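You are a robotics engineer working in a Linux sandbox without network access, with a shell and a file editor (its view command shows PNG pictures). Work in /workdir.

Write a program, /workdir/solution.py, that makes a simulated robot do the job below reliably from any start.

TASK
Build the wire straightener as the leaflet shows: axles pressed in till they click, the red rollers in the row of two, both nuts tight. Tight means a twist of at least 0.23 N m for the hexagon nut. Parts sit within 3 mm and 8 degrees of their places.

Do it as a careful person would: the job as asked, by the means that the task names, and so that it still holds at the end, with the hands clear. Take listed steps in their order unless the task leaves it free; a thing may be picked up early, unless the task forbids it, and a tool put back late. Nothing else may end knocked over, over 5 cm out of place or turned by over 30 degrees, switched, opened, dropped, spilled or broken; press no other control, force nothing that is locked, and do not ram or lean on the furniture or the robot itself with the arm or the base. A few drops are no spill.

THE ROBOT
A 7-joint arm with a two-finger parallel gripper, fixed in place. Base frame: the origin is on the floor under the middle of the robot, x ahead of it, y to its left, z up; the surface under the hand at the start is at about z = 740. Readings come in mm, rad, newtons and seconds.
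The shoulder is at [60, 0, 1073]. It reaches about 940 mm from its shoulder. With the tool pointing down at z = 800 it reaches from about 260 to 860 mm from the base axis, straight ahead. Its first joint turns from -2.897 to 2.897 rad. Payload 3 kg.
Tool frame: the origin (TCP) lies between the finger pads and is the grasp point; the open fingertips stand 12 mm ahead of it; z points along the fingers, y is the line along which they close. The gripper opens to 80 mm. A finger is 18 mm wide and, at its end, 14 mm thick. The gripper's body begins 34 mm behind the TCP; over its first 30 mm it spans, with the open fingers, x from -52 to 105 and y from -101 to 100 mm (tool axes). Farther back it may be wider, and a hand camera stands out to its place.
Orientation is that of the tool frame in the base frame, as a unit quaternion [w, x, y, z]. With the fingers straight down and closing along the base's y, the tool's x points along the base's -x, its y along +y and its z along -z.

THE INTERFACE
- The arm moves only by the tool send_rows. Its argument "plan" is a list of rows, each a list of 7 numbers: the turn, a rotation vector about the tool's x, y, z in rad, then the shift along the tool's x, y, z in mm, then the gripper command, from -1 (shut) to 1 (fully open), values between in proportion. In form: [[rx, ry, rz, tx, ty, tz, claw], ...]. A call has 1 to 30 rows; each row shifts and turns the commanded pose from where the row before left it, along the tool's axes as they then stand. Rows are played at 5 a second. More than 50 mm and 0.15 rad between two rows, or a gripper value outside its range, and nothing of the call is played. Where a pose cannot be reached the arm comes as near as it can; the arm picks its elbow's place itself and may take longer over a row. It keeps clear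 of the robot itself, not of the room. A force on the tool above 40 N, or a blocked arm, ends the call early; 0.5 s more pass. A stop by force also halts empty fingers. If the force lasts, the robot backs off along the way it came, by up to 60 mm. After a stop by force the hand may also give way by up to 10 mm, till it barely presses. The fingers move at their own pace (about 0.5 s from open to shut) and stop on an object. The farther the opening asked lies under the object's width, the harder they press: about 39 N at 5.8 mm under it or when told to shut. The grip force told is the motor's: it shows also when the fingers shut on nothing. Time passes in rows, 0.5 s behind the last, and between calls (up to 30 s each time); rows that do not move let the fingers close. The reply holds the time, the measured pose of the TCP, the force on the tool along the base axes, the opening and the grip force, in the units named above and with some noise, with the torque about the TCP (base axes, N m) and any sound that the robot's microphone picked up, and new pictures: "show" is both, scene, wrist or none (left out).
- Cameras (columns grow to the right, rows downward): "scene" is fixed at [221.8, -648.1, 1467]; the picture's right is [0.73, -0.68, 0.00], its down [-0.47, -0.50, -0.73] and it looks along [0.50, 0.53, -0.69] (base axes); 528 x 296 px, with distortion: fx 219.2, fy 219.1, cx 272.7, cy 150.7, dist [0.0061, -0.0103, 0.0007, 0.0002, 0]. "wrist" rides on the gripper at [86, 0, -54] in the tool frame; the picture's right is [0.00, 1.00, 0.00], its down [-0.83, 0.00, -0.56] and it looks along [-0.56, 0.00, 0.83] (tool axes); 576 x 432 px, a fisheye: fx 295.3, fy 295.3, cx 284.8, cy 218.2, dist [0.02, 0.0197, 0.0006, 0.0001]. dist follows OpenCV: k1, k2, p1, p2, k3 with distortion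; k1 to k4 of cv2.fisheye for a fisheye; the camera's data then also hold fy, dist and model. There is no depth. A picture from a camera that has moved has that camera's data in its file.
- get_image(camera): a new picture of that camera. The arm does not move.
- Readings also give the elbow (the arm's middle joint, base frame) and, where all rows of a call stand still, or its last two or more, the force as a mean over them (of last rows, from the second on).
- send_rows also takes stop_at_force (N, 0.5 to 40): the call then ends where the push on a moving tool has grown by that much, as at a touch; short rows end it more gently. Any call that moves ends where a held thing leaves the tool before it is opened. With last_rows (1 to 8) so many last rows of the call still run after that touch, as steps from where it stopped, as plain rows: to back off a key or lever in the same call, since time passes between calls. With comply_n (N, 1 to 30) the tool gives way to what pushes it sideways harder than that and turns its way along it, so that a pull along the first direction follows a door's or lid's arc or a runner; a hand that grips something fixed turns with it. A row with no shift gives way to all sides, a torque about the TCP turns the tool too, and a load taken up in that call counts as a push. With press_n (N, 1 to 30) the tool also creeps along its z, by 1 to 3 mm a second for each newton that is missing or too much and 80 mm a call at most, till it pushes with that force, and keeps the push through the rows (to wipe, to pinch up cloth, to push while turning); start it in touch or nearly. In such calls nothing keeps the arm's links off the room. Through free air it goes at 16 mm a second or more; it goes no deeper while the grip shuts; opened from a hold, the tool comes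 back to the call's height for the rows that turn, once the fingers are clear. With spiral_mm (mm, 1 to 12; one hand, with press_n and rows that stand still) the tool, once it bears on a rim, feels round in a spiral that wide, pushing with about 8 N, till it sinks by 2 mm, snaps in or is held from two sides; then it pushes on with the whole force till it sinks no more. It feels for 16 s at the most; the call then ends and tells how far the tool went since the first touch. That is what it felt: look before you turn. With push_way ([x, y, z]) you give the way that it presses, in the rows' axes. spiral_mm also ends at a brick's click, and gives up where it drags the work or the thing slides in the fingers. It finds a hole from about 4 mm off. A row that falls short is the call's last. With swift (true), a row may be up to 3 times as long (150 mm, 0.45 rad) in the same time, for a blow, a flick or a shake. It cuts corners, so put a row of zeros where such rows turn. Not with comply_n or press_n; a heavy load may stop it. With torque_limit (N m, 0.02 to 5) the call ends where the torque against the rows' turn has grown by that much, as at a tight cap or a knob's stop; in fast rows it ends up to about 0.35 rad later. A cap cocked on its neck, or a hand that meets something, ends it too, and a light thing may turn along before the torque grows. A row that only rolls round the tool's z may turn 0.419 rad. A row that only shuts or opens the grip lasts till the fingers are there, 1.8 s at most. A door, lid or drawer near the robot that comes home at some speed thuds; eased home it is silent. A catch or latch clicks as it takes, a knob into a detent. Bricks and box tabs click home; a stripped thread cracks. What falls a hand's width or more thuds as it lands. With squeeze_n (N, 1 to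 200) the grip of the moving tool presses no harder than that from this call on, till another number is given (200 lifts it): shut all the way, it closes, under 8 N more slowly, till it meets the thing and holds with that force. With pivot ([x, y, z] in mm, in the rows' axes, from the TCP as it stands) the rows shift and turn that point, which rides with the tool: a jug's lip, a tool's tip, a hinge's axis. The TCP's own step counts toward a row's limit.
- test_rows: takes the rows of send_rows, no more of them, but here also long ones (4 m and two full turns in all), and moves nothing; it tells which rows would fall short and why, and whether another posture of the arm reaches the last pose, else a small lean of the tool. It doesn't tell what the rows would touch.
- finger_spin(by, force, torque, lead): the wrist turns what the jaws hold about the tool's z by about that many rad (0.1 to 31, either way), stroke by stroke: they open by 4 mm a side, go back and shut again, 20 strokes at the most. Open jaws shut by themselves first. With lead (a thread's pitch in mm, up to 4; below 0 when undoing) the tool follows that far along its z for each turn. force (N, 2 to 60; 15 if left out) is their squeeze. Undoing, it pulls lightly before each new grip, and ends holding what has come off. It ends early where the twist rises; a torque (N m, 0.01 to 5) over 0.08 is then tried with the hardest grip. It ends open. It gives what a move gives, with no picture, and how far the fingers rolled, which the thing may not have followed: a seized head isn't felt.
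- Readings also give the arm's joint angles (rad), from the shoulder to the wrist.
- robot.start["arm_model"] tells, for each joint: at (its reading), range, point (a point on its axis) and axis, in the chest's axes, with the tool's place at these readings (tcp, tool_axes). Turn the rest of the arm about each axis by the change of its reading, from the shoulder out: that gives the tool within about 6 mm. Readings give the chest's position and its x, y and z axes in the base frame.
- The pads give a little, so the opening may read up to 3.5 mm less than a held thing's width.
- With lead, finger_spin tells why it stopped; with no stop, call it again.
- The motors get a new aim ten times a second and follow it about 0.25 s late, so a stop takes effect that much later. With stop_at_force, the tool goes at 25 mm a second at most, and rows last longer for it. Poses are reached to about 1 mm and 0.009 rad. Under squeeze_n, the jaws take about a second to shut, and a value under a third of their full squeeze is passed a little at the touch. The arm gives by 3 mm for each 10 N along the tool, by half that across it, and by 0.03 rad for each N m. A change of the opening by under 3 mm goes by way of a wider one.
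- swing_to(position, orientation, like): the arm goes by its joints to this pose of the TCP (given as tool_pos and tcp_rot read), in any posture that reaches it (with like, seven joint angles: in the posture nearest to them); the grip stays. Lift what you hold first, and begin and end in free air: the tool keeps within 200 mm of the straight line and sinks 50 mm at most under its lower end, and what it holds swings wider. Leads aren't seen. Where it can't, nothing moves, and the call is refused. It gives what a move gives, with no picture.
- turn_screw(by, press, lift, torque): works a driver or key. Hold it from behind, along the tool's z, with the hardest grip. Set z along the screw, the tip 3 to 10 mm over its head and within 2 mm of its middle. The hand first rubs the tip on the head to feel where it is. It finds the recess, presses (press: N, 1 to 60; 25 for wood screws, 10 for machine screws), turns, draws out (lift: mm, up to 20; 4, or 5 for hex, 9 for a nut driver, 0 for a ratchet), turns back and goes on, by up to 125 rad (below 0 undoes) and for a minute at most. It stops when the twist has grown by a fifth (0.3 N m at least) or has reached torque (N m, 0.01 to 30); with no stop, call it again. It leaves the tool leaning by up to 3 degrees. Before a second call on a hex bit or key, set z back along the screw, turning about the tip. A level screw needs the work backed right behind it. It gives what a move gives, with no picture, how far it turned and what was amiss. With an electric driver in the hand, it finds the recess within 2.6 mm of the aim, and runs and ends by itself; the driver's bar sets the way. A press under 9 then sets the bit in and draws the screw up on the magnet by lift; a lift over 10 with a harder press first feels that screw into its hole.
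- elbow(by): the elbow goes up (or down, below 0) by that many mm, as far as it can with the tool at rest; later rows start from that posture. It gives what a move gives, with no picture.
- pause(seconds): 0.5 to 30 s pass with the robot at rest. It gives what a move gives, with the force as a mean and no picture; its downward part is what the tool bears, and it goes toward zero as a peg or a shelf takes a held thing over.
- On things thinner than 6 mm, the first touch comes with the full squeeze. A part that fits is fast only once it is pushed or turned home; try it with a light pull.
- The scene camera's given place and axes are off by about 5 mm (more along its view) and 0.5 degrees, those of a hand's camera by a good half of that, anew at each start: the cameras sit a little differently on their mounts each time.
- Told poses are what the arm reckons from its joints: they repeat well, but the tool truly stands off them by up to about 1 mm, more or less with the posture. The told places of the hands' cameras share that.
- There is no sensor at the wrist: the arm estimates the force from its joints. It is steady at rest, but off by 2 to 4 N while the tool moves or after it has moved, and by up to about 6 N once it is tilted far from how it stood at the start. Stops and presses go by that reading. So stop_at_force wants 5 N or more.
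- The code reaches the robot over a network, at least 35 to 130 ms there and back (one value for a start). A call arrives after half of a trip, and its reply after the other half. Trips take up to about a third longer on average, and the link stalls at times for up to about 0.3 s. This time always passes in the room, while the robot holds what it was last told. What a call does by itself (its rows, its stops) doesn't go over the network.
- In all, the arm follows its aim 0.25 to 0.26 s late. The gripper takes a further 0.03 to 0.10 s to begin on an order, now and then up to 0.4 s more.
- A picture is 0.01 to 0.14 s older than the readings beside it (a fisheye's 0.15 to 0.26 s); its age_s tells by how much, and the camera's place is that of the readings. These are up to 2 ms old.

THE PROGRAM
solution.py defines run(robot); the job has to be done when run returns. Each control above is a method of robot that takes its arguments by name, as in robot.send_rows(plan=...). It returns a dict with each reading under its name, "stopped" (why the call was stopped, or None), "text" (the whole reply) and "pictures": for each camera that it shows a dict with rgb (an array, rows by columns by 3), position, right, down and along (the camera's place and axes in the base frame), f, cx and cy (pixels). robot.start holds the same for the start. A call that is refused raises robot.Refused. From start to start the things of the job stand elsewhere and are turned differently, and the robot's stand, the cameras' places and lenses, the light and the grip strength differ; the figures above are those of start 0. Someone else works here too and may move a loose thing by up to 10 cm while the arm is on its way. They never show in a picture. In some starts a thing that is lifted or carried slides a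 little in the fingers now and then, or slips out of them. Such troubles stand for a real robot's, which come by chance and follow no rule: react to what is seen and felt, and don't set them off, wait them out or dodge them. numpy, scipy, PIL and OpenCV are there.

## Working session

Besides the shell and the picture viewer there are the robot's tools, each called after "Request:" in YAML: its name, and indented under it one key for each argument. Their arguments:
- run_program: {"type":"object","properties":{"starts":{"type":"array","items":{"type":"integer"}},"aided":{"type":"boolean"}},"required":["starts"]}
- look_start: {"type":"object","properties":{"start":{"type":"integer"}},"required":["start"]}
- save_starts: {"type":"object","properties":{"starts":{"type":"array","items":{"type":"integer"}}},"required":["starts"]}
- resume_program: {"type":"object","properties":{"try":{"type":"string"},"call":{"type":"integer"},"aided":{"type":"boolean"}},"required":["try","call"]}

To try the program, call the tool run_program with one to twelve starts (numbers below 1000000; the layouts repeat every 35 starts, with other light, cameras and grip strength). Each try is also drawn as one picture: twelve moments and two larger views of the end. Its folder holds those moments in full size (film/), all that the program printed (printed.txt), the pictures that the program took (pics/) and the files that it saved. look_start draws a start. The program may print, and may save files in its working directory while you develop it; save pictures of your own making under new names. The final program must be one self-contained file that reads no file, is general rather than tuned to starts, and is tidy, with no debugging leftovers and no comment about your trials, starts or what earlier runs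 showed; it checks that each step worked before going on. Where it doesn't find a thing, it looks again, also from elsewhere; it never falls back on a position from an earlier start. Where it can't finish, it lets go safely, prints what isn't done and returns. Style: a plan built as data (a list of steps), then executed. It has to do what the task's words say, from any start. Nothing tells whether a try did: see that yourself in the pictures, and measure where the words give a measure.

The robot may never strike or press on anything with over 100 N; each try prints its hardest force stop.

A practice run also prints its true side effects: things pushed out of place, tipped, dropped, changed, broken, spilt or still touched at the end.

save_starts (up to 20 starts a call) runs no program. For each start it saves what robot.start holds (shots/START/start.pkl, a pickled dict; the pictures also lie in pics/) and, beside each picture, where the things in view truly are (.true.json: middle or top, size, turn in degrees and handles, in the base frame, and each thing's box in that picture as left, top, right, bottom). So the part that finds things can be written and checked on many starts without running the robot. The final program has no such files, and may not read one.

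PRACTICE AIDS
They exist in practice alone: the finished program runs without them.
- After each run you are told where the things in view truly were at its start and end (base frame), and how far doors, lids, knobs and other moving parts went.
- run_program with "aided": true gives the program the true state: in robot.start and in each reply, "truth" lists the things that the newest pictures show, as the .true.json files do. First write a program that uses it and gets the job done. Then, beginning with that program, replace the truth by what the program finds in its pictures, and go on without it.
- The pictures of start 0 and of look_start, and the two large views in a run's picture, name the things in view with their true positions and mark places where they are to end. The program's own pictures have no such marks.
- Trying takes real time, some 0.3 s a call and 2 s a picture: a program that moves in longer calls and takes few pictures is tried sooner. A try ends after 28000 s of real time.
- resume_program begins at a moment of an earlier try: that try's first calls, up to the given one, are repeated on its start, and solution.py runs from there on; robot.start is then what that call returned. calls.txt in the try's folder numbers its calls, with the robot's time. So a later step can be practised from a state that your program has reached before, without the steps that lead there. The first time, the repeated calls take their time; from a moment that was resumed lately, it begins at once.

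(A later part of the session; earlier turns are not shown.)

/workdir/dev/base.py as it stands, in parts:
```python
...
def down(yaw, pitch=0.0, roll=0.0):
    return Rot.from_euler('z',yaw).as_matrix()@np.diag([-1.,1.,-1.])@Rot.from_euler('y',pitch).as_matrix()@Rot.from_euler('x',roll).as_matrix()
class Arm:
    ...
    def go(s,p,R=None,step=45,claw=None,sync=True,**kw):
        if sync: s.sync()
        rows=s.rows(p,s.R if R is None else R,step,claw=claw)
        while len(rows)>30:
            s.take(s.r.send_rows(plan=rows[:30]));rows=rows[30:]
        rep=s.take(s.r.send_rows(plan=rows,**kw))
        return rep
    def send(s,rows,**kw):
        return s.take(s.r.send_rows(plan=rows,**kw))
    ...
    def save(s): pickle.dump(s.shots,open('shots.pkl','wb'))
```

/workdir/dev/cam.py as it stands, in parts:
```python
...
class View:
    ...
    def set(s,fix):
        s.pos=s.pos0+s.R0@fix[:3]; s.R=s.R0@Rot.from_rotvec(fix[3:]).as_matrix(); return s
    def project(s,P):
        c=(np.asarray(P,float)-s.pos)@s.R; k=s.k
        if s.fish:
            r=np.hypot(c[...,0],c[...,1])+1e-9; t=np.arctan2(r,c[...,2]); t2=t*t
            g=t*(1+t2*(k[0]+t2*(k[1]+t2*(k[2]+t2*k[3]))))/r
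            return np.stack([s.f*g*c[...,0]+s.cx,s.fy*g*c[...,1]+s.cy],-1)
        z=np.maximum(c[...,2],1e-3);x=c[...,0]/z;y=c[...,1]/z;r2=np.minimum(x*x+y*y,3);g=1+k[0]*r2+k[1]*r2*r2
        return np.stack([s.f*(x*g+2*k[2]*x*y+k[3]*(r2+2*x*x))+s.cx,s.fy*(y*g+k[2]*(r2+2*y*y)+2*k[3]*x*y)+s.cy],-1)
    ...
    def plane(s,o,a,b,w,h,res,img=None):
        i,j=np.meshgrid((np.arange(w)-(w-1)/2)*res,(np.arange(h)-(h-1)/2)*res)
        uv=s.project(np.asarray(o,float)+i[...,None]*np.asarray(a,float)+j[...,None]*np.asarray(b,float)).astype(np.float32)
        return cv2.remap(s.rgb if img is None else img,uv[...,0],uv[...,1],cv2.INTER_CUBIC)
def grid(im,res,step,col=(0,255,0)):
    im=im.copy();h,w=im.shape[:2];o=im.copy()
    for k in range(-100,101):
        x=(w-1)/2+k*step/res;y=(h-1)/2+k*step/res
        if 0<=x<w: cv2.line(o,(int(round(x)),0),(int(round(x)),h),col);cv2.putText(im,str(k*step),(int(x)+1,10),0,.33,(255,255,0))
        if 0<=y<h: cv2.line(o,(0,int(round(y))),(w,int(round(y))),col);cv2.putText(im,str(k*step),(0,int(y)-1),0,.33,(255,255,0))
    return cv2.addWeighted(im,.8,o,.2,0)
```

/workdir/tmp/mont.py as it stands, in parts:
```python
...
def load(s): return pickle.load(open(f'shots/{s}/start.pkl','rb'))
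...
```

View /workdir/tmp/a.png

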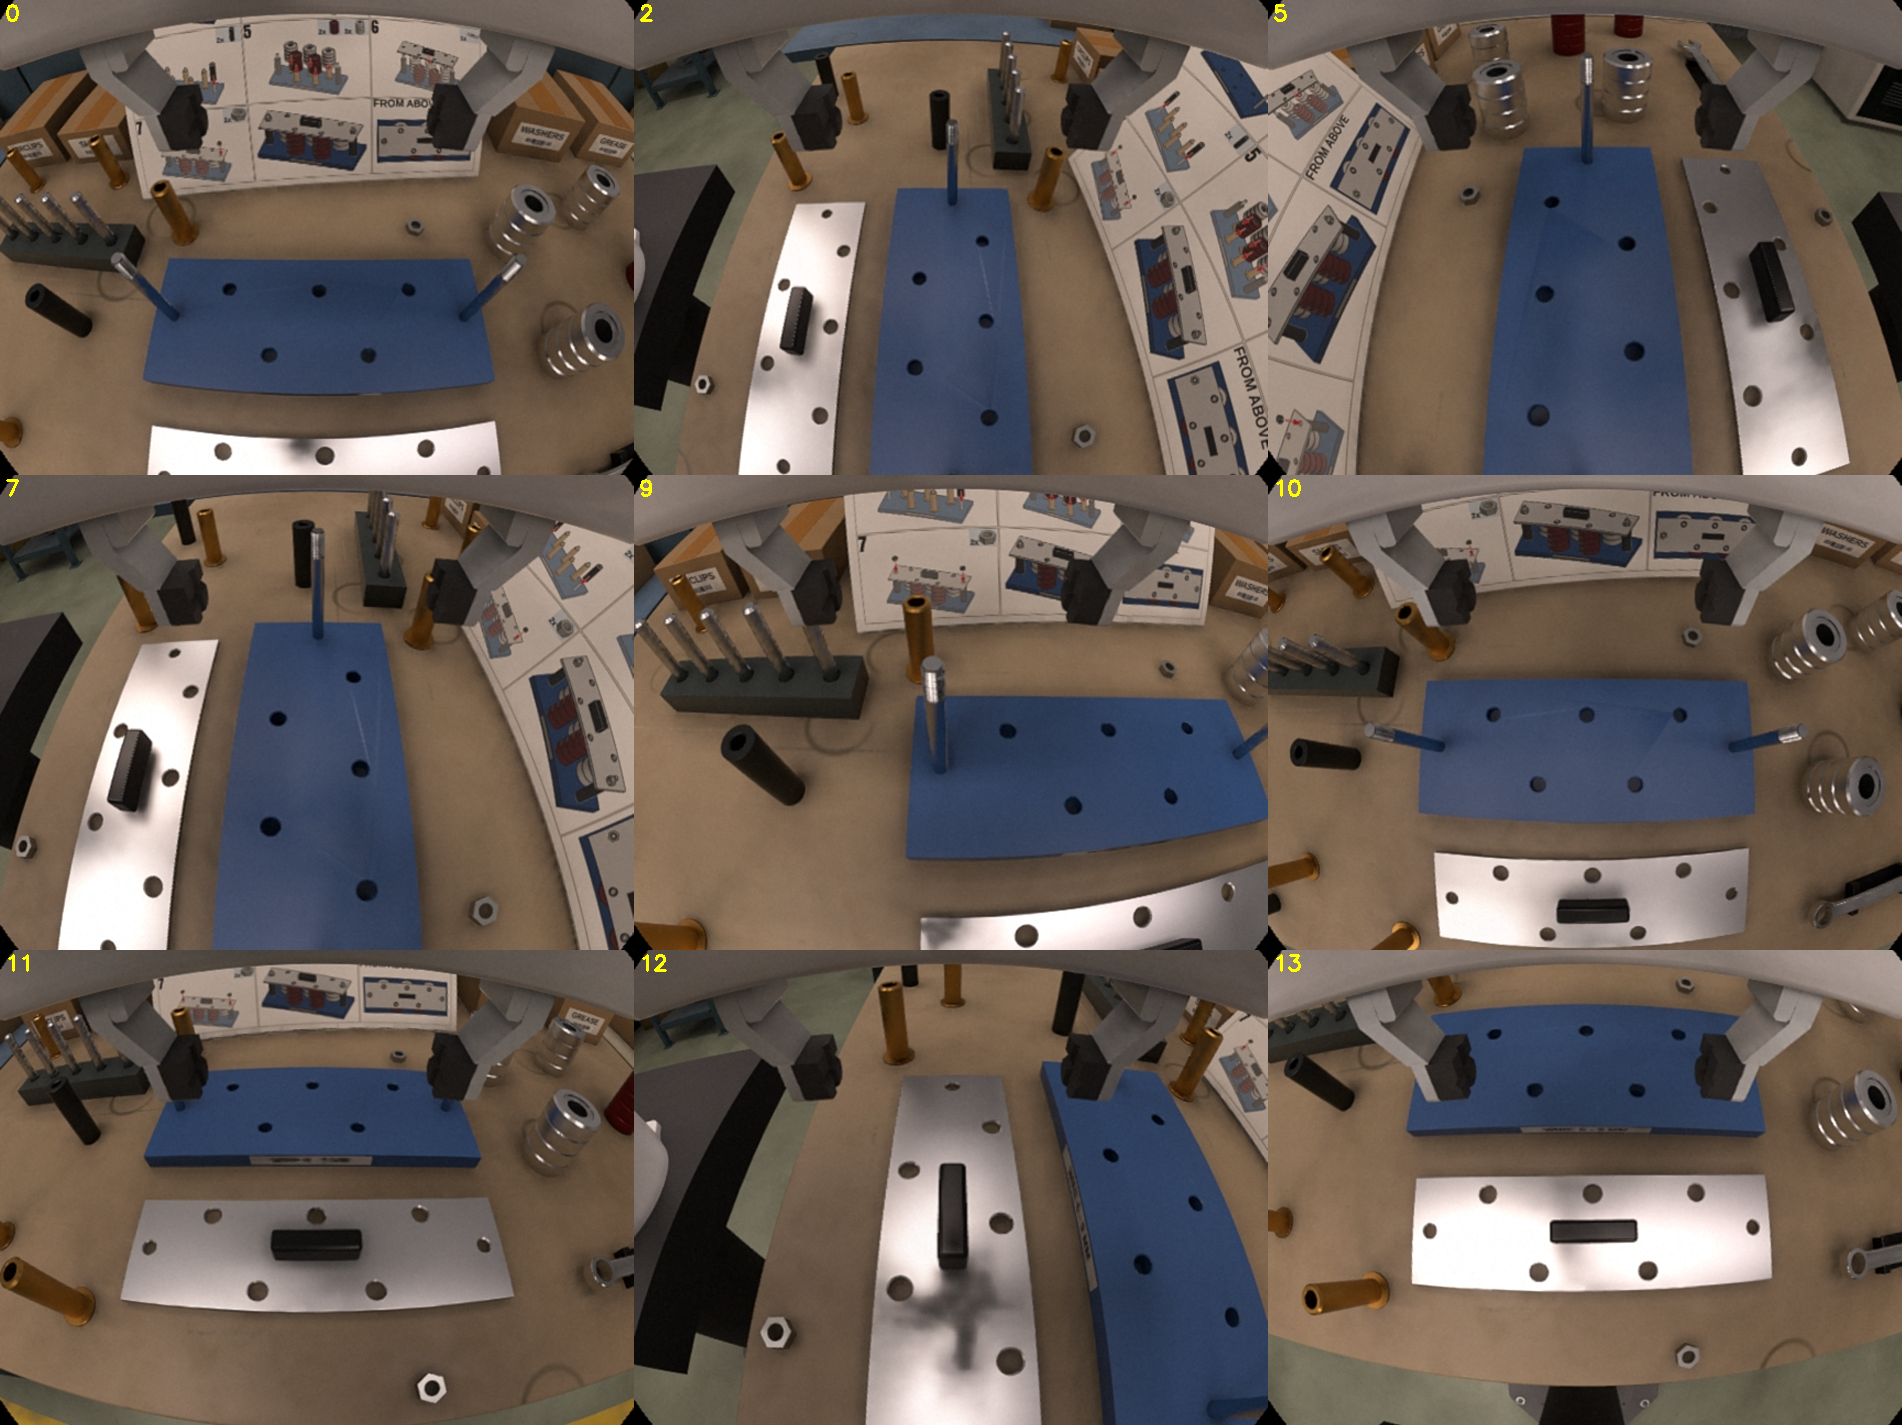

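View /workdir/tmp/b.png

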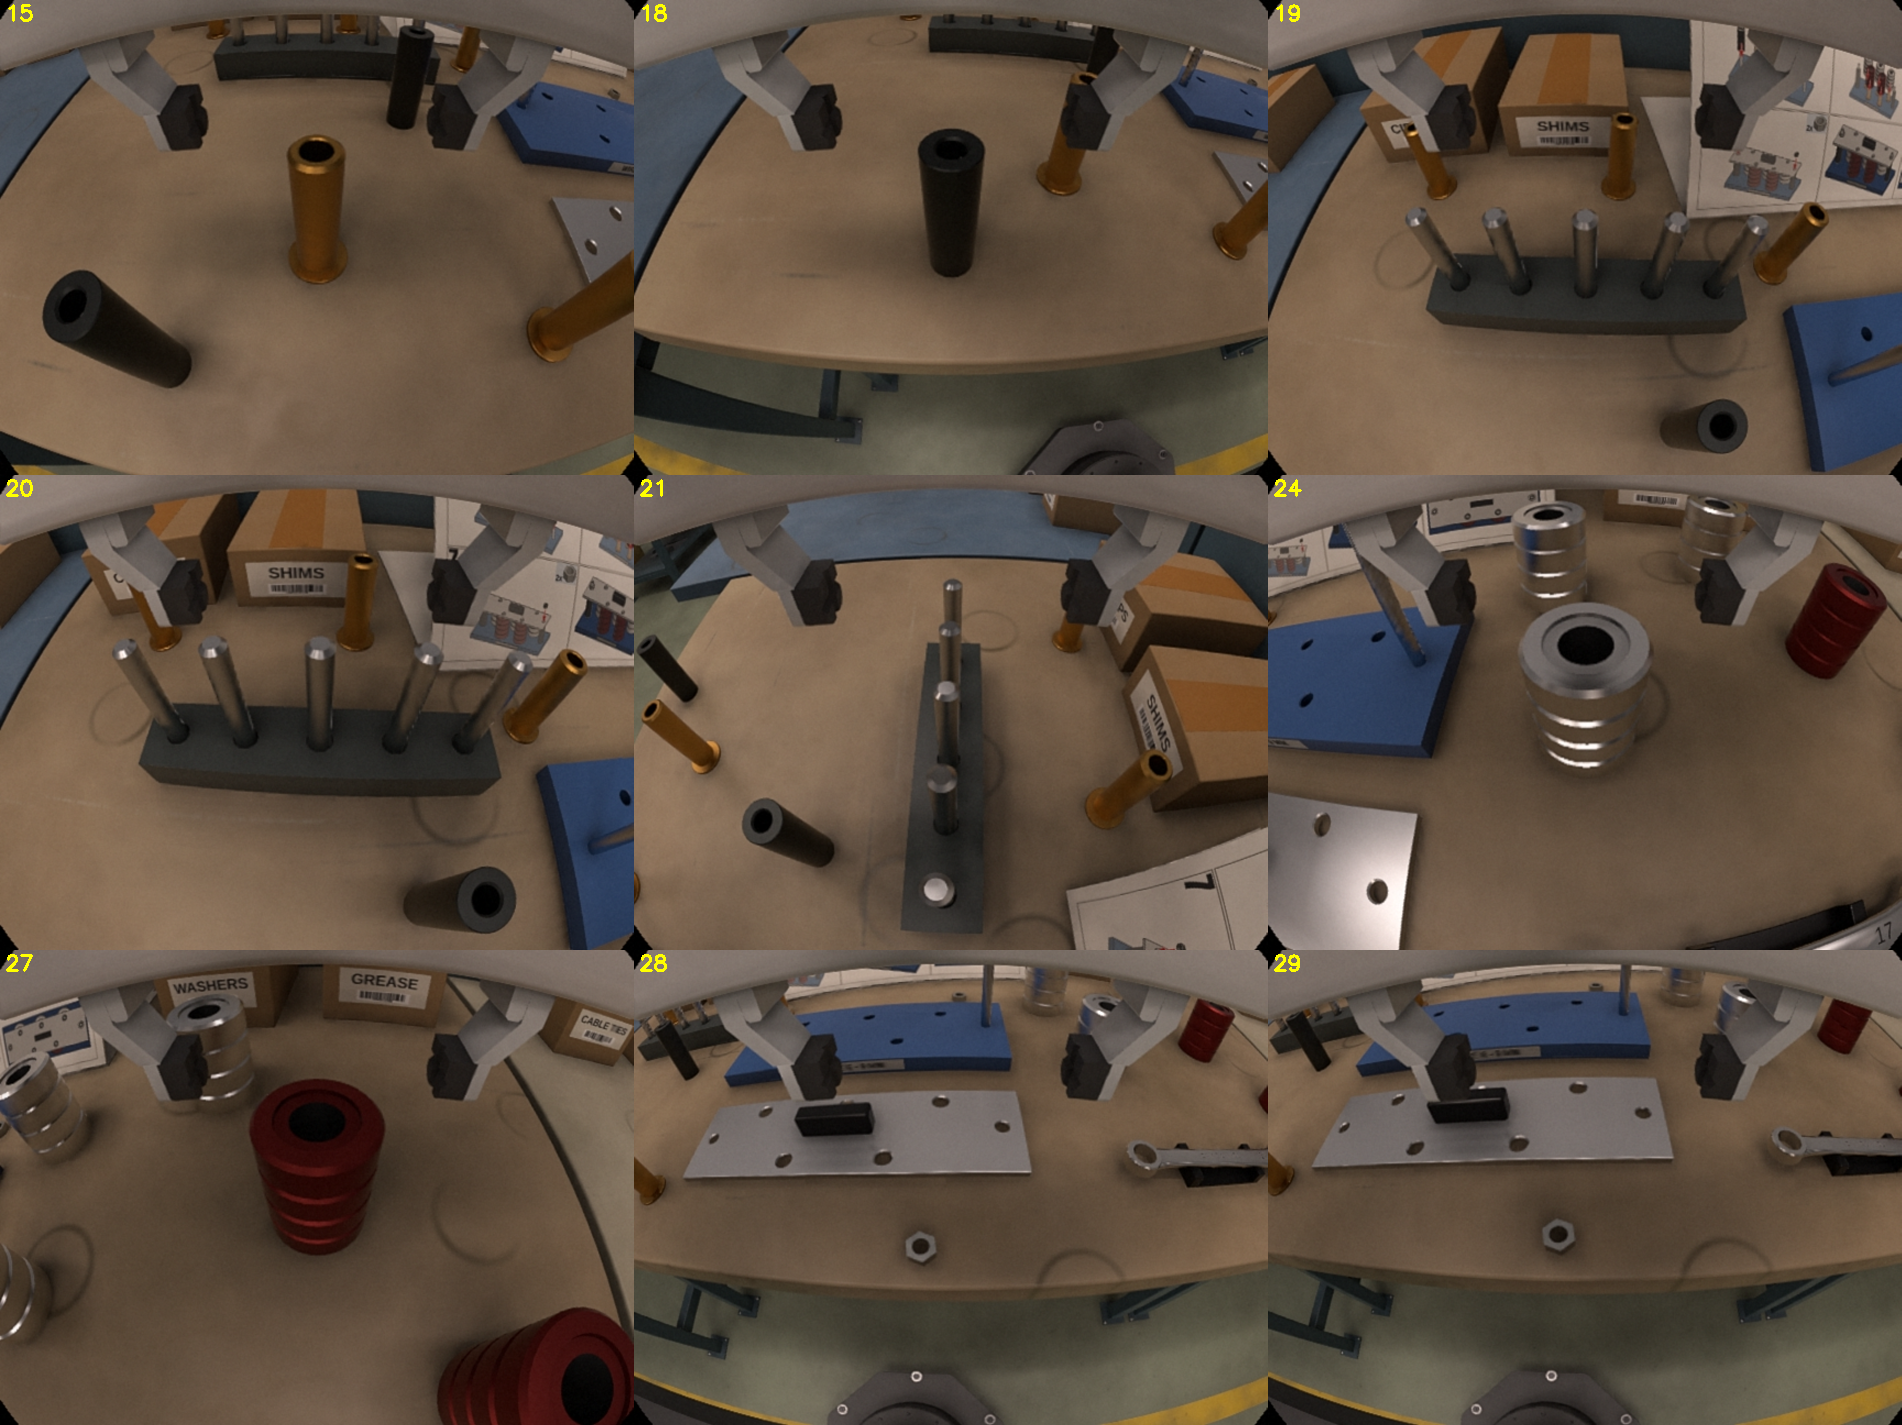

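```bash
cd /workdir; cat > tmp/t.py <<'E'
import sys;sys.path.insert(0,'dev')
from cam import *
S=pickle.load(open('runs/006_start0/shots.pkl','rb'))
for i,s in enumerate(S): print(i,s['tool_pos'],s['tcp_rot'],s['age_s'],len(s['truth']))
V=[View(s) for s in S]
ims=[grid(V[i].plane([519,-10,756],[0,-1,0],[-1,0,0],1600,640,.2),.2,10) for i in (0,10)]
cv2.imwrite('tmp/a.png',np.vstack(ims)[:,:,::-1])
E
python3 tmp/t.py; tail -8 runs/006_start0/calls.txt
```

```text
0 [518.8, -9.7, 959.5] [0.0, 0.0, 1.0, 0.0] 0.216 16
1 [519.3, -10.2, 960.4] [0.0, -0.388, 0.922, 0.001] 0.209 16
2 [518.9, -9.8, 960.3] [-0.001, -0.707, 0.707, -0.003] 0.211 16
3 [518.9, -10.0, 960.2] [0.0, 0.388, 0.922, -0.001] 0.2 16
4 [518.9, -9.9, 960.0] [-0.003, 0.706, 0.708, -0.001] 0.203 16
5 [519.0, -9.9, 899.9] [0.002, 0.709, 0.705, 0.001] 0.206 16
6 [519.1, -10.2, 900.1] [-0.001, -0.004, 1.0, 0.003] 0.217 16
7 [519.0, -9.7, 900.0] [0.002, -0.706, 0.708, -0.001] 0.217 16
8 [518.9, -130.4, 900.2] [0.0, 0.001, 1.0, -0.001] 0.218 16
9 [519.2, 110.3, 899.9] [0.0, 0.001, 1.0, -0.001] 0.21 16
10 [557.7, -9.9, 936.4] [-0.198, 0.001, 0.98, 0.0] 0.224 16
11 [382.0, -15.7, 900.6] [0.0, 0.0, 1.0, -0.001] 0.193 16
12 [380.6, -15.2, 859.8] [0.0, 0.709, -0.705, -0.001] 0.217 16
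13 [428.6, -9.5, 896.2] [-0.2, 0.001, 0.98, -0.002] 0.217 16
14 [378.8, 296.3, 870.0] [-0.001, 0.0, 1.0, 0.002] 0.211 16
15 [379.3, 296.9, 834.7] [-0.001, 0.0, 1.0, 0.002] 0.221 16
16 [378.9, 297.0, 869.9] [0.001, -0.706, 0.708, -0.002] 0.222 16
17 [317.2, 370.4, 869.8] [0.004, 0.708, -0.707, -0.002] 0.198 16
18 [317.1, 370.2, 835.0] [0.002, 0.001, 1.0, -0.003] 0.199 16
19 [595.4, 289.2, 899.8] [0.002, 0.002, 1.0, 0.0] 0.216 16
20 [596.0, 290.8, 870.3] [-0.001, -0.003, 1.0, -0.001] 0.197 16
21 [596.6, 289.0, 900.1] [-0.001, -0.706, 0.708, -0.001] 0.197 16
22 [595.4, 290.4, 900.6] [0.0, 0.479, 0.878, 0.002] 0.205 16
23 [475.3, -244.6, 880.6] [-0.002, 0.001, 1.0, -0.001] 0.207 16
24 [474.8, -244.6, 839.4] [0.002, 0.0, 1.0, 0.001] 0.194 16
25 [475.1, -244.6, 880.5] [0.0, 0.708, 0.706, 0.0] 0.194 16
26 [545.9, -426.0, 880.2] [0.0, 0.708, 0.706, 0.0] 0.207 16
27 [546.5, -426.1, 839.3] [0.001, -0.003, 1.0, 0.001] 0.208 16
28 [297.8, -106.0, 864.8] [-0.003, -0.002, 1.0, 0.005] 0.213 16
29 [296.1, -102.9, 851.8] [-0.003, -0.003, 1.0, 0.005] 0.21 16
30 [296.0, -101.8, 852.0] [-0.002, 0.064, 0.998, 0.005] 0.204 16
60 90.3 s send_rows
61 92.1 s send_rows
62 96.5 s send_rows
63 97.2 s send_rows
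64 98.2 s send_rows
65 98.9 s send_rows
66 99.9 s send_rows
67 100.7 s send_rows
```

View /workdir/tmp/a.png

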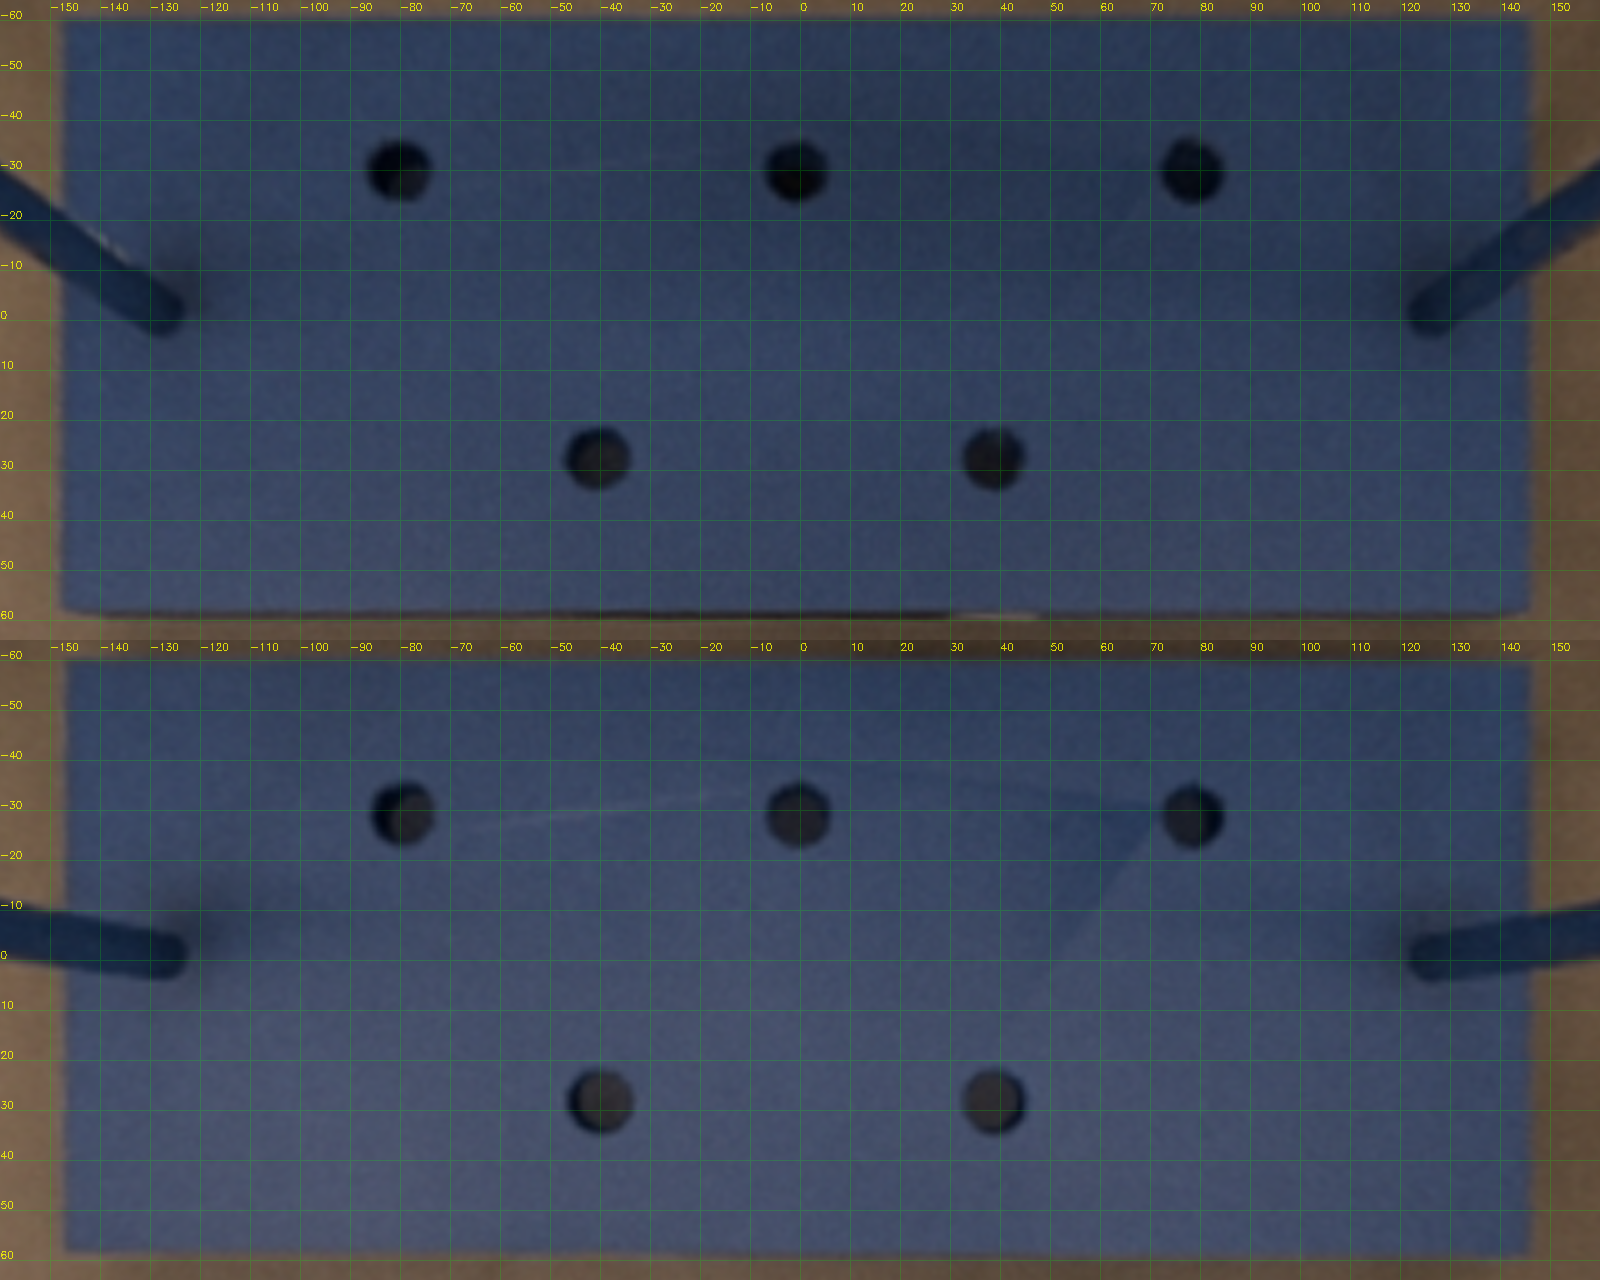

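```bash
cd /workdir; cat >> dev/cam.py <<'E'
from scipy import ndimage as ndi
from scipy.optimize import least_squares
def sample(img,uv):
    uv=uv.astype(np.float32); sh=uv.shape[:-1]; u=uv.reshape(-1,sh[-1],2)
    o=cv2.remap(img,u[...,0],u[...,1],cv2.INTER_CUBIC,borderMode=cv2.BORDER_REPLICATE)
    return o.reshape(sh+o.shape[2:])
def circle(v,c,r,img,sign=1,span=2.5,it=3):
    c=np.array(c,float);a=np.linspace(0,2*np.pi,48,endpoint=False);d=np.stack([np.cos(a),np.sin(a),0*a],1)
    for _ in range(it):
        t=np.arange(-span,span+.01,.1)
        g=sample(img,v.project(c+d[:,None]*(r+t)[None,:,None]))
        g=ndi.gaussian_filter1d(g,3,axis=1,order=1,mode='nearest');g=np.abs(g) if sign==0 else g*sign
        e=t[g.argmax(1)]
        A=np.c_[d[:,:2],np.ones(48)]
        x=least_squares(lambda x:A@x-e,np.zeros(3),loss='cauchy',f_scale=.25).x
        c[:2]+=x[:2];res=np.median(np.abs(A@x-e))
    return c,r+x[2],res
E
cat > tmp/t.py <<'E'
import sys;sys.path.insert(0,'dev')
from cam import *
np.set_printoptions(precision=2,suppress=True,linewidth=150)
S=pickle.load(open('runs/006_start0/shots.pkl','rb'))
V=[View(s) for s in S]
H=np.array([[548,-90,755],[548,-10,755],[548,70,755],[490,-50,755],[490,30,755]],float)
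fix=np.zeros(6)
for rep in range(3):
    obs=[]
    for i in range(12):
        v=V[i].set(fix);img=v.rgb[...,2].astype(np.float32)
        for j,h in enumerate(H):
            uv=v.project(h)
            if not(20<uv[0]<556 and 20<uv[1]<400):continue
            c,r,res=circle(v,h,6.5,img,span=3)
            if res<.3 and 5.5<r<7.2: obs.append((i,j,v.project(c),r))
    def f(x):
        for v in V[:12]: v.set(x[:6])
        P=x[6:].reshape(5,3)
        return np.concatenate([V[i].project(P[j])-uv for i,j,uv,r in obs])
    s=least_squares(f,np.r_[fix,H.ravel()],loss='soft_l1',f_scale=.5,x_scale=[1,1,1,.003,.003,.003]+[1]*15)
    fix=s.x[:6];H=s.x[6:].reshape(5,3)
    print(len(obs),fix[:3],np.degrees(fix[3:]),np.std(s.fun),np.mean([o[3] for o in obs]));print(H)
r=f(s.x).reshape(-1,2)
for i in range(12): print(i,np.array([r[k] for k,o in enumerate(obs) if o[0]==i]).ravel())
np.save('tmp/fix0.npy',fix)
E
python3 tmp/t.py
```

```text
60 [-0.31 -0.33 -4.28] [-0.11 -0.14  0.1 ] 0.19021596268314492 6.136774057450823
[[547.41 -90.28 757.32]
 [547.85 -10.33 756.99]
 [548.13  69.63 757.05]
 [489.65 -50.06 757.15]
 [490.03  29.93 757.01]]
59 [-0.34 -0.31 -4.29] [-0.11 -0.14  0.1 ] 0.19006166910686817 6.186336991810677
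[[547.42 -90.26 757.35]
 [547.85 -10.34 757.03]
 [548.13  69.64 757.06]
 [489.65 -50.06 757.16]
 [490.02  29.94 757.01]]
60 [-0.37 -0.29 -4.28] [-0.1  -0.13  0.1 ] 0.19004302242242388 6.180884610971956
[[547.44 -90.28 757.27]
 [547.85 -10.33 756.99]
 [548.12  69.65 757.09]
 [489.66 -50.05 757.14]
 [490.02  29.95 757.  ]]
0 [-0.05  0.21 -0.07  0.09 -0.32  0.23 -0.19  0.29 -0.05  0.28]
1 [-0.03  0.1  -0.19  0.21  0.05  0.07  0.09  0.22 -0.09  0.21]
2 [-0.22 -0.31 -0.15 -0.38  0.23 -0.13  0.26 -0.22 -0.09 -0.32]
3 [ 0.38 -0.05  0.12  0.02  0.34  0.05  0.18 -0.47  0.12 -0.01]
4 [-0.1   0.06 -0.05  0.14 -0.15 -0.02  0.1   0.12 -0.06  0.27]
5 [-0.02  0.06 -0.01  0.3  -0.16 -0.27 -0.23 -0.09 -0.19  0.05]
6 [-0.02 -0.11  0.23 -0.18  0.05  0.13 -0.18  0.05  0.24  0.13]
7 [ 0.09 -0.08  0.12  0.16  0.02 -0.17 -0.21  0.24  0.07 -0.05]
8 [ 0.18 -0.22 -0.18 -0.2  -0.26  0.19 -0.13  0.08 -0.22 -0.02]
9 [-0.22 -0.04 -0.06 -0.21 -0.32  0.02 -0.09 -0.16 -0.23 -0.23]
10 [ 0.26  0.    0.39  0.12  0.41 -0.1  -0.05 -0.04  0.68  0.05]
11 [ 0.06  0.01  0.25  0.09 -0.04 -0.13  0.04 -0.05  0.15 -0.17]
```

```bash
cd /workdir; cat > tmp/t.py <<'E'
import sys;sys.path.insert(0,'dev')
from cam import *
np.set_printoptions(precision=2,suppress=True,linewidth=150)
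S=pickle.load(open('runs/006_start0/shots.pkl','rb'))
fix=np.load('tmp/fix0.npy')
V=[View(s,fix) for s in S]
def tri(name,c,r,idx,sign=1,span=2):
    c=np.array(c,float)
    for rep in range(3):
        A=np.zeros((3,3));b=np.zeros(3);rr=[]
        for i in idx:
            v=V[i];cc,r1,res=circle(v,c,r,v.rgb.astype(np.float32).mean(2),sign,span)
            d=cc-v.pos;d/=np.linalg.norm(d);M=np.eye(3)-np.outer(d,d);A+=M;b+=M@v.pos;rr.append((r1,res))
        c=np.linalg.solve(A,b)
    print(name,c,np.array(rr).T.ravel());return c
tri('liner',[379,297,816],6.3,[14,15,16])
tri('spacer',[317,370,817],6,[14,15,17,18])
tri('spacer o',[317,370,817],12,[14,15,17,18])
tri('roller',[475,-245,812],11,[23,24,25,0,10])
tri('red',[546,-426,812],11,[26,27])
for p in [(410,-95),(410,-15),(410,65),(352,-55),(352,25),(381,113),(381,-143)]: tri('plate',[*p,745],7,[11,13,0,10] if p[0]>400 else [11,13,10,2])
def side(i,c,w=200,h=480):
    v=V[i];d=v.pos-np.array(c);d[2]=0;d/=np.linalg.norm(d)
    return grid(v.plane(c,[-d[1],d[0],0],[0,0,-1],int(w*1.5),h+200,.2),.2,10)
def top(i,c,w=300):
    return grid(V[i].plane(c,[0,-1,0],[-1,0,0],w,w,.2),.2,5)
r1=np.hstack([side(18,[379,297,800]),side(15,[504,232,800]),side(24,[608,-219,800]),side(7,[519.5,118,800]),side(5,[518.5,-138,800]),side(20,[594,289,800])])
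r2=np.hstack([top(14,[379,297,816]),top(17,[317,370,817]),top(23,[475,-245,812]),top(26,[546,-426,812]),top(13,[284,-86,748]),top(19,[594,289,844])])
r3=grid(V[13].plane([381,-15,745],[0,-1,0],[-1,0,0],1800,500,.2),.2,10)
cv2.imwrite('tmp/a.png',(255*(np.vstack([r1,r2,r3])[:,:,::-1]/255.)**.75).astype(np.uint8))
E
python3 tmp/t.py
```

```text
liner [379.15 297.32 815.46] [6.27 6.2  6.42 0.13 0.1  0.09]
spacer [317.2  370.07 816.01] [6.37 5.43 5.56 5.44 0.07 0.09 0.14 0.15]
spacer o [317.22 369.63 816.04] [12.28 12.34 12.74 11.94  0.18  0.28  0.45  0.14]
roller [ 475.69 -245.14  809.81] [10.73 10.77 10.73 10.62 10.59  0.06  0.03  0.06  0.09  0.15]
red [ 546.48 -426.02  809.91] [10.78 10.81  0.07  0.09]
plate [410.4  -95.13 744.77] [6.54 7.11 7.26 7.2  0.25 0.08 0.05 0.1 ]
plate [409.86 -14.98 745.5 ] [7.17 7.31 7.29 7.17 0.23 0.09 0.09 0.09]
plate [409.13  64.86 745.65] [7.33 7.21 7.18 7.2  0.18 0.1  0.1  0.09]
plate [352.1  -55.29 745.63] [6.86 7.19 7.21 7.18 0.27 0.1  0.1  0.1 ]
plate [351.63  24.45 745.91] [7.26 7.12 7.14 6.81 0.06 0.11 0.07 0.1 ]
plate [379.76 112.65 745.86] [6.04 6.15 6.14 6.21 0.17 0.05 0.15 0.26]
plate [ 381.73 -142.83  745.54] [5.61 6.05 5.83 6.25 0.08 0.14 0.17 0.06]
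```

View /workdir/tmp/a.png

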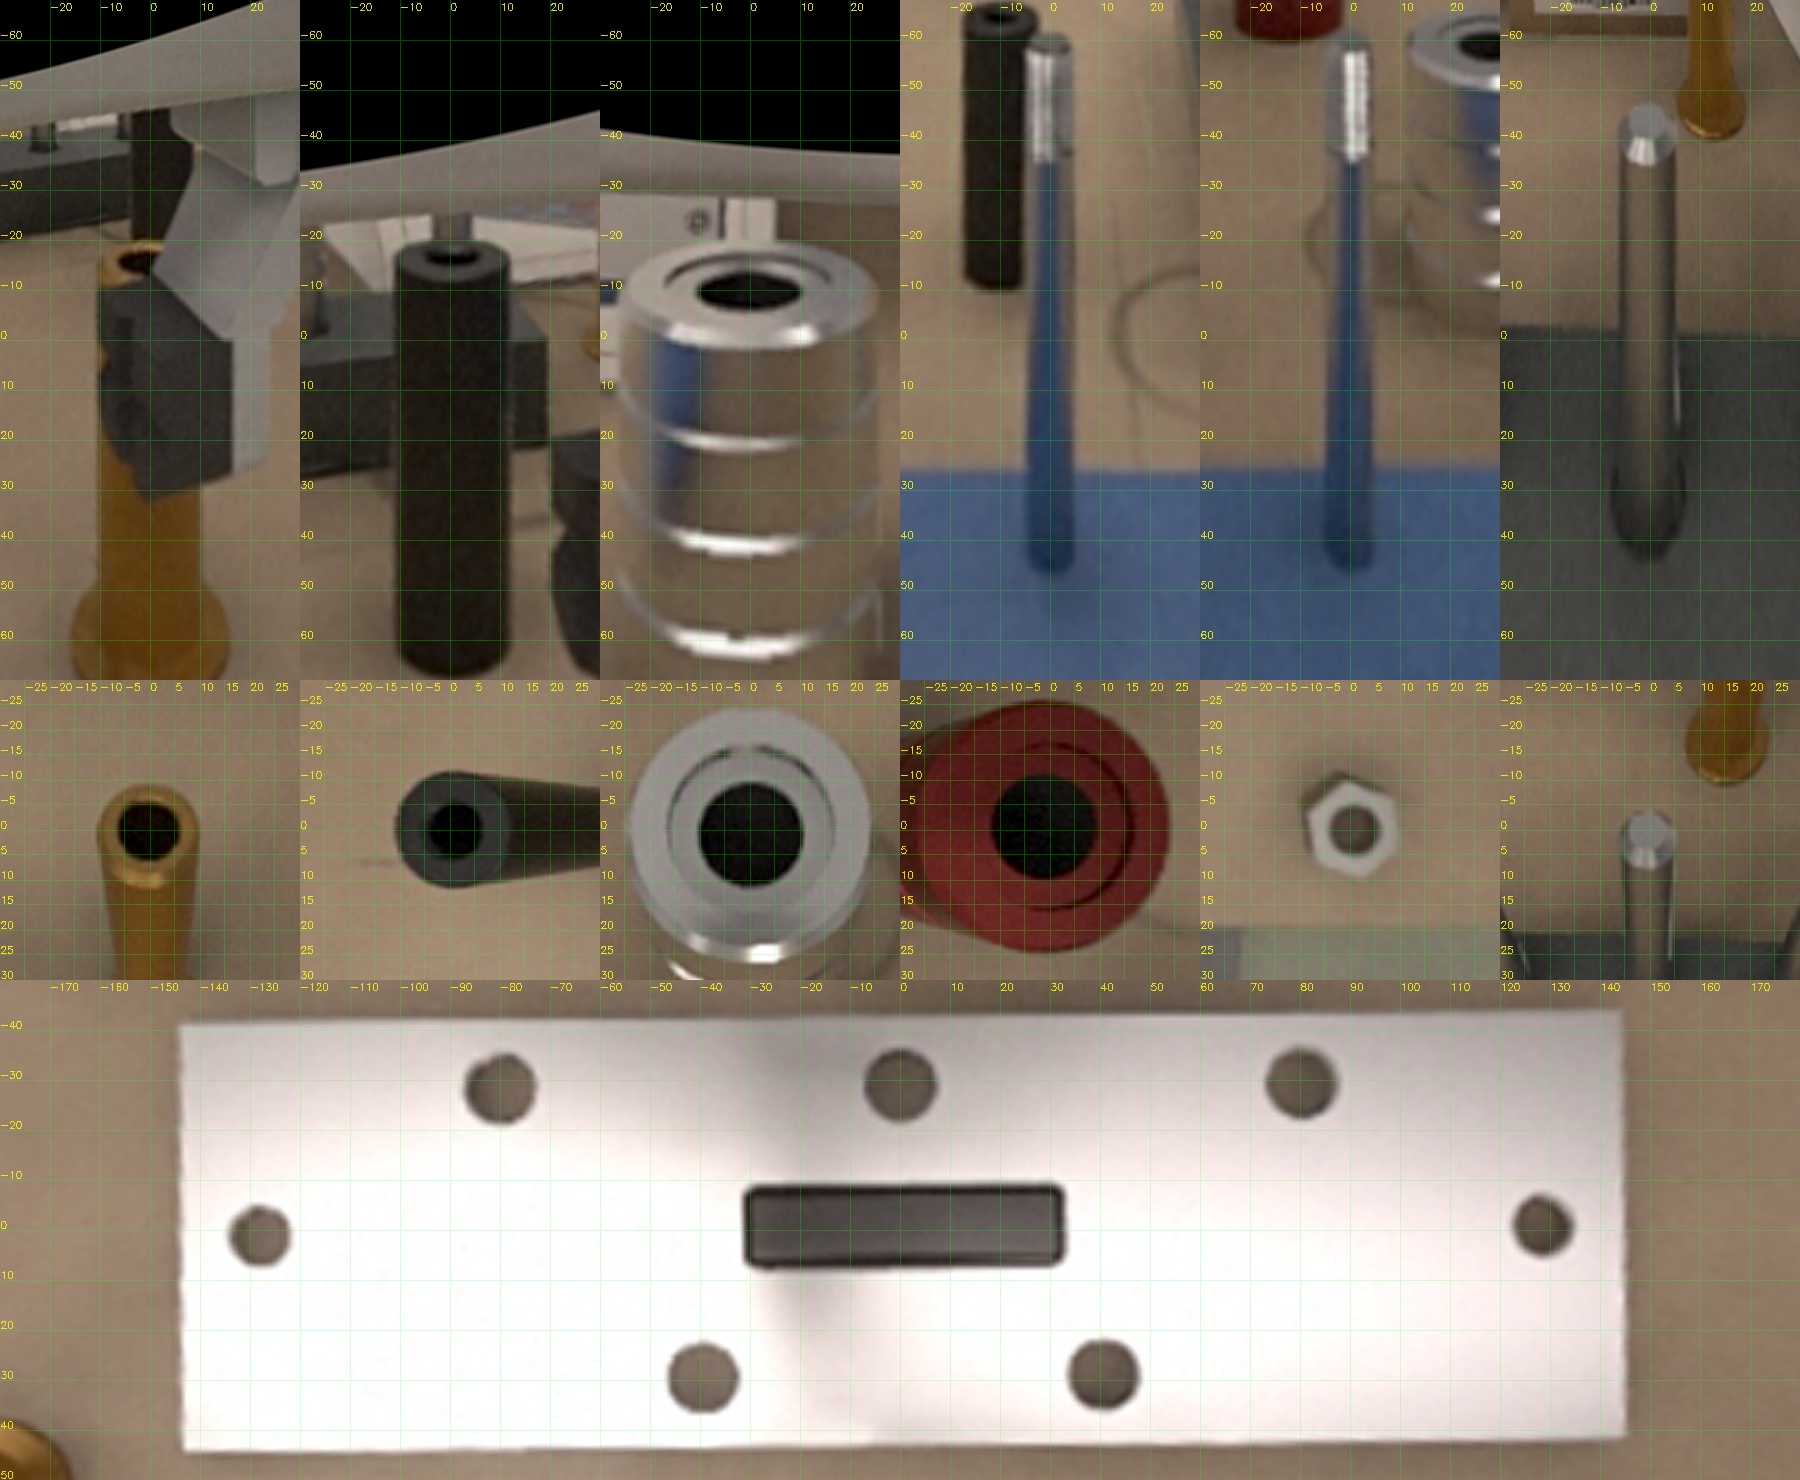

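```bash
cd /workdir; cat > dev/e3.py <<'E'
def brief(tag,r):
    t=[l for l in r['text'].split('\n') if not l.startswith(('joint','elbow','chest','tcp_rot'))]
    print(tag,'|',' ; '.join(t),'| stopped',r['stopped'])
def run(robot):
    a=Arm(robot)
    def still(n=1,**kw): return a.send([[0,0,0,0,0,0,a.claw]]*n,**kw)
    def settle(p,R):
        a.go(p,R)
        if np.linalg.norm(np.array(a.last['tool_pos'])-p)>.3: a.go(p,R)
    def pick(p,R,w):
        a.go([p[0],p[1],930],R,claw=(w+24)/40-1)
        settle(np.array(p)+[0,0,30],R)
        brief('down',a.go(p,R,step=15))
        a.claw=-1; brief('shut',still(1,show='wrist'))
        brief('lift',a.go([p[0],p[1],980],R,step=25,show='wrist'))
    R=down(0)
    a.go([500,274,1000],R)
    pick([594.2,289,834],R,12)
    a.go([547.85,-10.33,980],R)
    settle([547.85,-10.33,854],R)
    brief('above',still(2,show='wrist'))
    brief('touch',a.go([547.85,-10.33,826],R,step=4,stop_at_force=8))
    brief('still',still(2,show='wrist'))
    for f in (10,15,20,25,30):
        brief('press %d'%f,still(5,press_n=f))
    a.claw=-0.2; brief('open',still(1,show='wrist'))
    a.go([547.85,-10.33,900],R,show='wrist')
    a.go([547.85,-10.33,950],R)
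    pick([379.15,297.3,808],R,20)
    a.go([547.85,-10.33,980],R)
    settle([547.85,-10.33,918],R)
    brief('above',still(2,show='wrist'))
    brief('touch',a.go([547.85,-10.33,820],R,step=5,stop_at_force=8))
    brief('still',still(2,show='wrist'))
    a.claw=0; brief('open',still(1))
    a.go([547.85,-10.33,900],R,show='wrist')
    a.go([547.85,-10.33,950],R)
    pick([317.2,370,811],R,24)
    a.go([519.6,117.8,980],R)
    settle([519.6,117.8,936],R)
    brief('above',still(2,show='wrist'))
    brief('touch',a.go([519.6,117.8,820],R,step=5,stop_at_force=8))
    brief('still',still(2,show='wrist'))
    a.claw=0; brief('open',still(1))
    a.go([519.6,117.8,900],R,show='wrist')
    a.go([519.6,117.8,950],R)
    pick([475.7,-245.1,806],R,52)
    a.go([547.85,-10.33,980],R)
    settle([547.85,-10.33,918],R)
    brief('above',still(2,show='wrist'))
    brief('touch',a.go([547.85,-10.33,820],R,step=5,stop_at_force=8))
    brief('still',still(2,show='wrist'))
    a.claw=0.7; brief('open',still(1))
    a.go([547.85,-10.33,900],R,show='wrist')
    a.go([547.85,-10.33,950],R,show='wrist')
    a.save()
E
cat dev/base.py dev/e3.py > solution.py
```

```text
(no output)
```

Request:
run_program:
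  starts: [0]
  aided: true

```text
start 0: the program ran to its end; ended at 97 s after 66 calls; force stops 1, the hardest at 40 N; side effects: none; picture: runs/007_start0/film.png
truly, at the start (base frame, mm): straightener bed middle [519.0, -10.0, 800.0], turned -90.0 degrees; bronze liner middle [708.0, 260.0, 778.0], turned -117.0 degrees; silver grooved roller middle [608.0, -219.0, 776.0], turned 15.0 degrees; bronze liner middle [712.0, 430.0, 778.0], turned -47.0 degrees; silver grooved roller middle [475.0, -245.0, 776.0], turned 80.0 degrees; bronze liner middle [327.0, 169.0, 778.0], turned -40.0 degrees; silver grooved roller middle [650.0, -353.0, 776.0], turned 28.0 degrees; bronze liner middle [379.0, 297.0, 778.0], turned 179.0 degrees; red grooved roller middle [444.0, -507.0, 776.0], turned 56.0 degrees; bronze liner middle [621.0, 136.0, 778.0], turned 179.0 degrees; red grooved roller middle [546.0, -426.0, 776.0], turned 113.0 degrees; black spacer tube middle [317.0, 370.0, 778.0], turned 111.0 degrees; black spacer tube middle [504.0, 232.0, 778.0], turned -83.0 degrees; top plate middle [381.0, -15.0, 754.0], turned -90.0 degrees; roller axle middle [597.0, 373.0, 794.0], turned -92.0 degrees; roller axle middle [596.0, 331.0, 794.0], turned -92.0 degrees
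truly, at the end (base frame, mm): straightener bed middle [519.0, -10.0, 800.0], turned -90.0 degrees; bronze liner middle [708.0, 260.0, 778.0], turned -117.0 degrees; silver grooved roller middle [608.0, -219.0, 776.0], turned 15.0 degrees; bronze liner middle [712.0, 430.0, 778.0], turned -47.0 degrees; silver grooved roller middle [548.0, -10.0, 797.0], turned 80.0 degrees; bronze liner middle [327.0, 169.0, 778.0], turned -40.0 degrees; silver grooved roller middle [650.0, -353.0, 776.0], turned 28.0 degrees; bronze liner middle [548.0, -10.0, 796.0], turned 178.0 degrees; red grooved roller middle [444.0, -507.0, 776.0], turned 56.0 degrees; bronze liner middle [621.0, 136.0, 778.0], turned 179.0 degrees; red grooved roller middle [546.0, -426.0, 776.0], turned 113.0 degrees; black spacer tube middle [314.0, 316.0, 752.0], turned 179.0 degrees; black spacer tube middle [504.0, 232.0, 778.0], turned -83.0 degrees; top plate middle [381.0, -15.0, 754.0], turned -90.0 degrees; roller axle middle [597.0, 373.0, 794.0], turned -92.0 degrees; roller axle middle [596.0, 331.0, 794.0], turned -92.0 degrees
row 15: the force on the tool passed its limit at 40 N (the readings are from after the stop); the commanded pose is now the measured one
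still | time_s: 69.0 ; tool_pos: [519.3, 117.6, 872.3] ; wrist_force: [-1.1, -0.4, 0.6] ; mean force: [-0.99, -0.37, 0.65] ; moment: [0.08, -0.11, 0.11] ; opening: 0.0 ; finger_force: 0.2 ; stops so far: 1, the hardest at 40 N | stopped None
open | time_s: 70.0 ; tool_pos: [519.3, 117.6, 872.3] ; wrist_force: [-0.5, -0.8, 0.2] ; mean force: [-0.62, -0.83, 0.42] ; moment: [0.15, -0.03, 0.11] ; opening: 40.0 ; finger_force: 0.1 ; stops so far: 1, the hardest at 40 N | stopped None
down | time_s: 78.7 ; tool_pos: [476.2, -245.5, 805.5] ; wrist_force: [1.4, 0.0, 1.5] ; moment: [-0.09, 0.28, 0.0] ; opening: 76.0 ; finger_force: 0.0 ; stops so far: 1, the hardest at 40 N | stopped None
shut | time_s: 80.2 ; tool_pos: [475.7, -245.3, 805.6] ; wrist_force: [1.9, 1.2, 0.8] ; mean force: [1.4, 0.81, 1.5] ; moment: [-0.17, 0.25, 0.0] ; opening: 51.1 ; finger_force: 38.7 ; stops so far: 1, the hardest at 40 N | stopped None
lift | time_s: 82.2 ; tool_pos: [474.3, -245.0, 980.4] ; wrist_force: [1.5, 0.2, -2.0] ; moment: [-0.28, 0.26, -0.25] ; opening: 51.1 ; finger_force: 39.2 ; stops so far: 1, the hardest at 40 N | stopped None
above | time_s: 88.3 ; tool_pos: [547.8, -10.5, 918.1] ; wrist_force: [0.3, 0.3, -2.2] ; mean force: [0.25, 0.51, -2.47] ; moment: [0.06, 0.31, 0.01] ; opening: 51.1 ; finger_force: 38.3 ; stops so far: 1, the hardest at 40 N | stopped None
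touch | time_s: 93.0 ; tool_pos: [548.5, -10.1, 826.7] ; wrist_force: [-2.1, -0.5, 5.1] ; moment: [0.02, 0.2, 0.03] ; opening: 51.1 ; finger_force: 38.7 ; stops so far: 1, the hardest at 40 N ; stopped in row 20: the force on the tool changed by as much as was asked; the commanded pose now lies on the row's line, as far along as the tool got | stopped stopped in row 20: the force on the tool changed by as much as was asked; the commanded pose now lies on the row's line, as far along as the tool got
still | time_s: 94.0 ; tool_pos: [548.5, -10.1, 826.7] ; wrist_force: [1.4, -0.6, -1.5] ; mean force: [1.19, -0.44, -1.42] ; moment: [0.13, 0.14, 0.03] ; opening: 51.1 ; finger_force: 39.0 ; stops so far: 1, the hardest at 40 N | stopped None
open | time_s: 95.0 ; tool_pos: [547.9, -9.6, 826.9] ; wrist_force: [1.9, -0.6, 1.3] ; mean force: [1.38, -0.65, 0.72] ; moment: [0.19, 0.15, -0.07] ; opening: 68.2 ; finger_force: 0.1 ; stops so far: 1, the hardest at 40 N | stopped None
```

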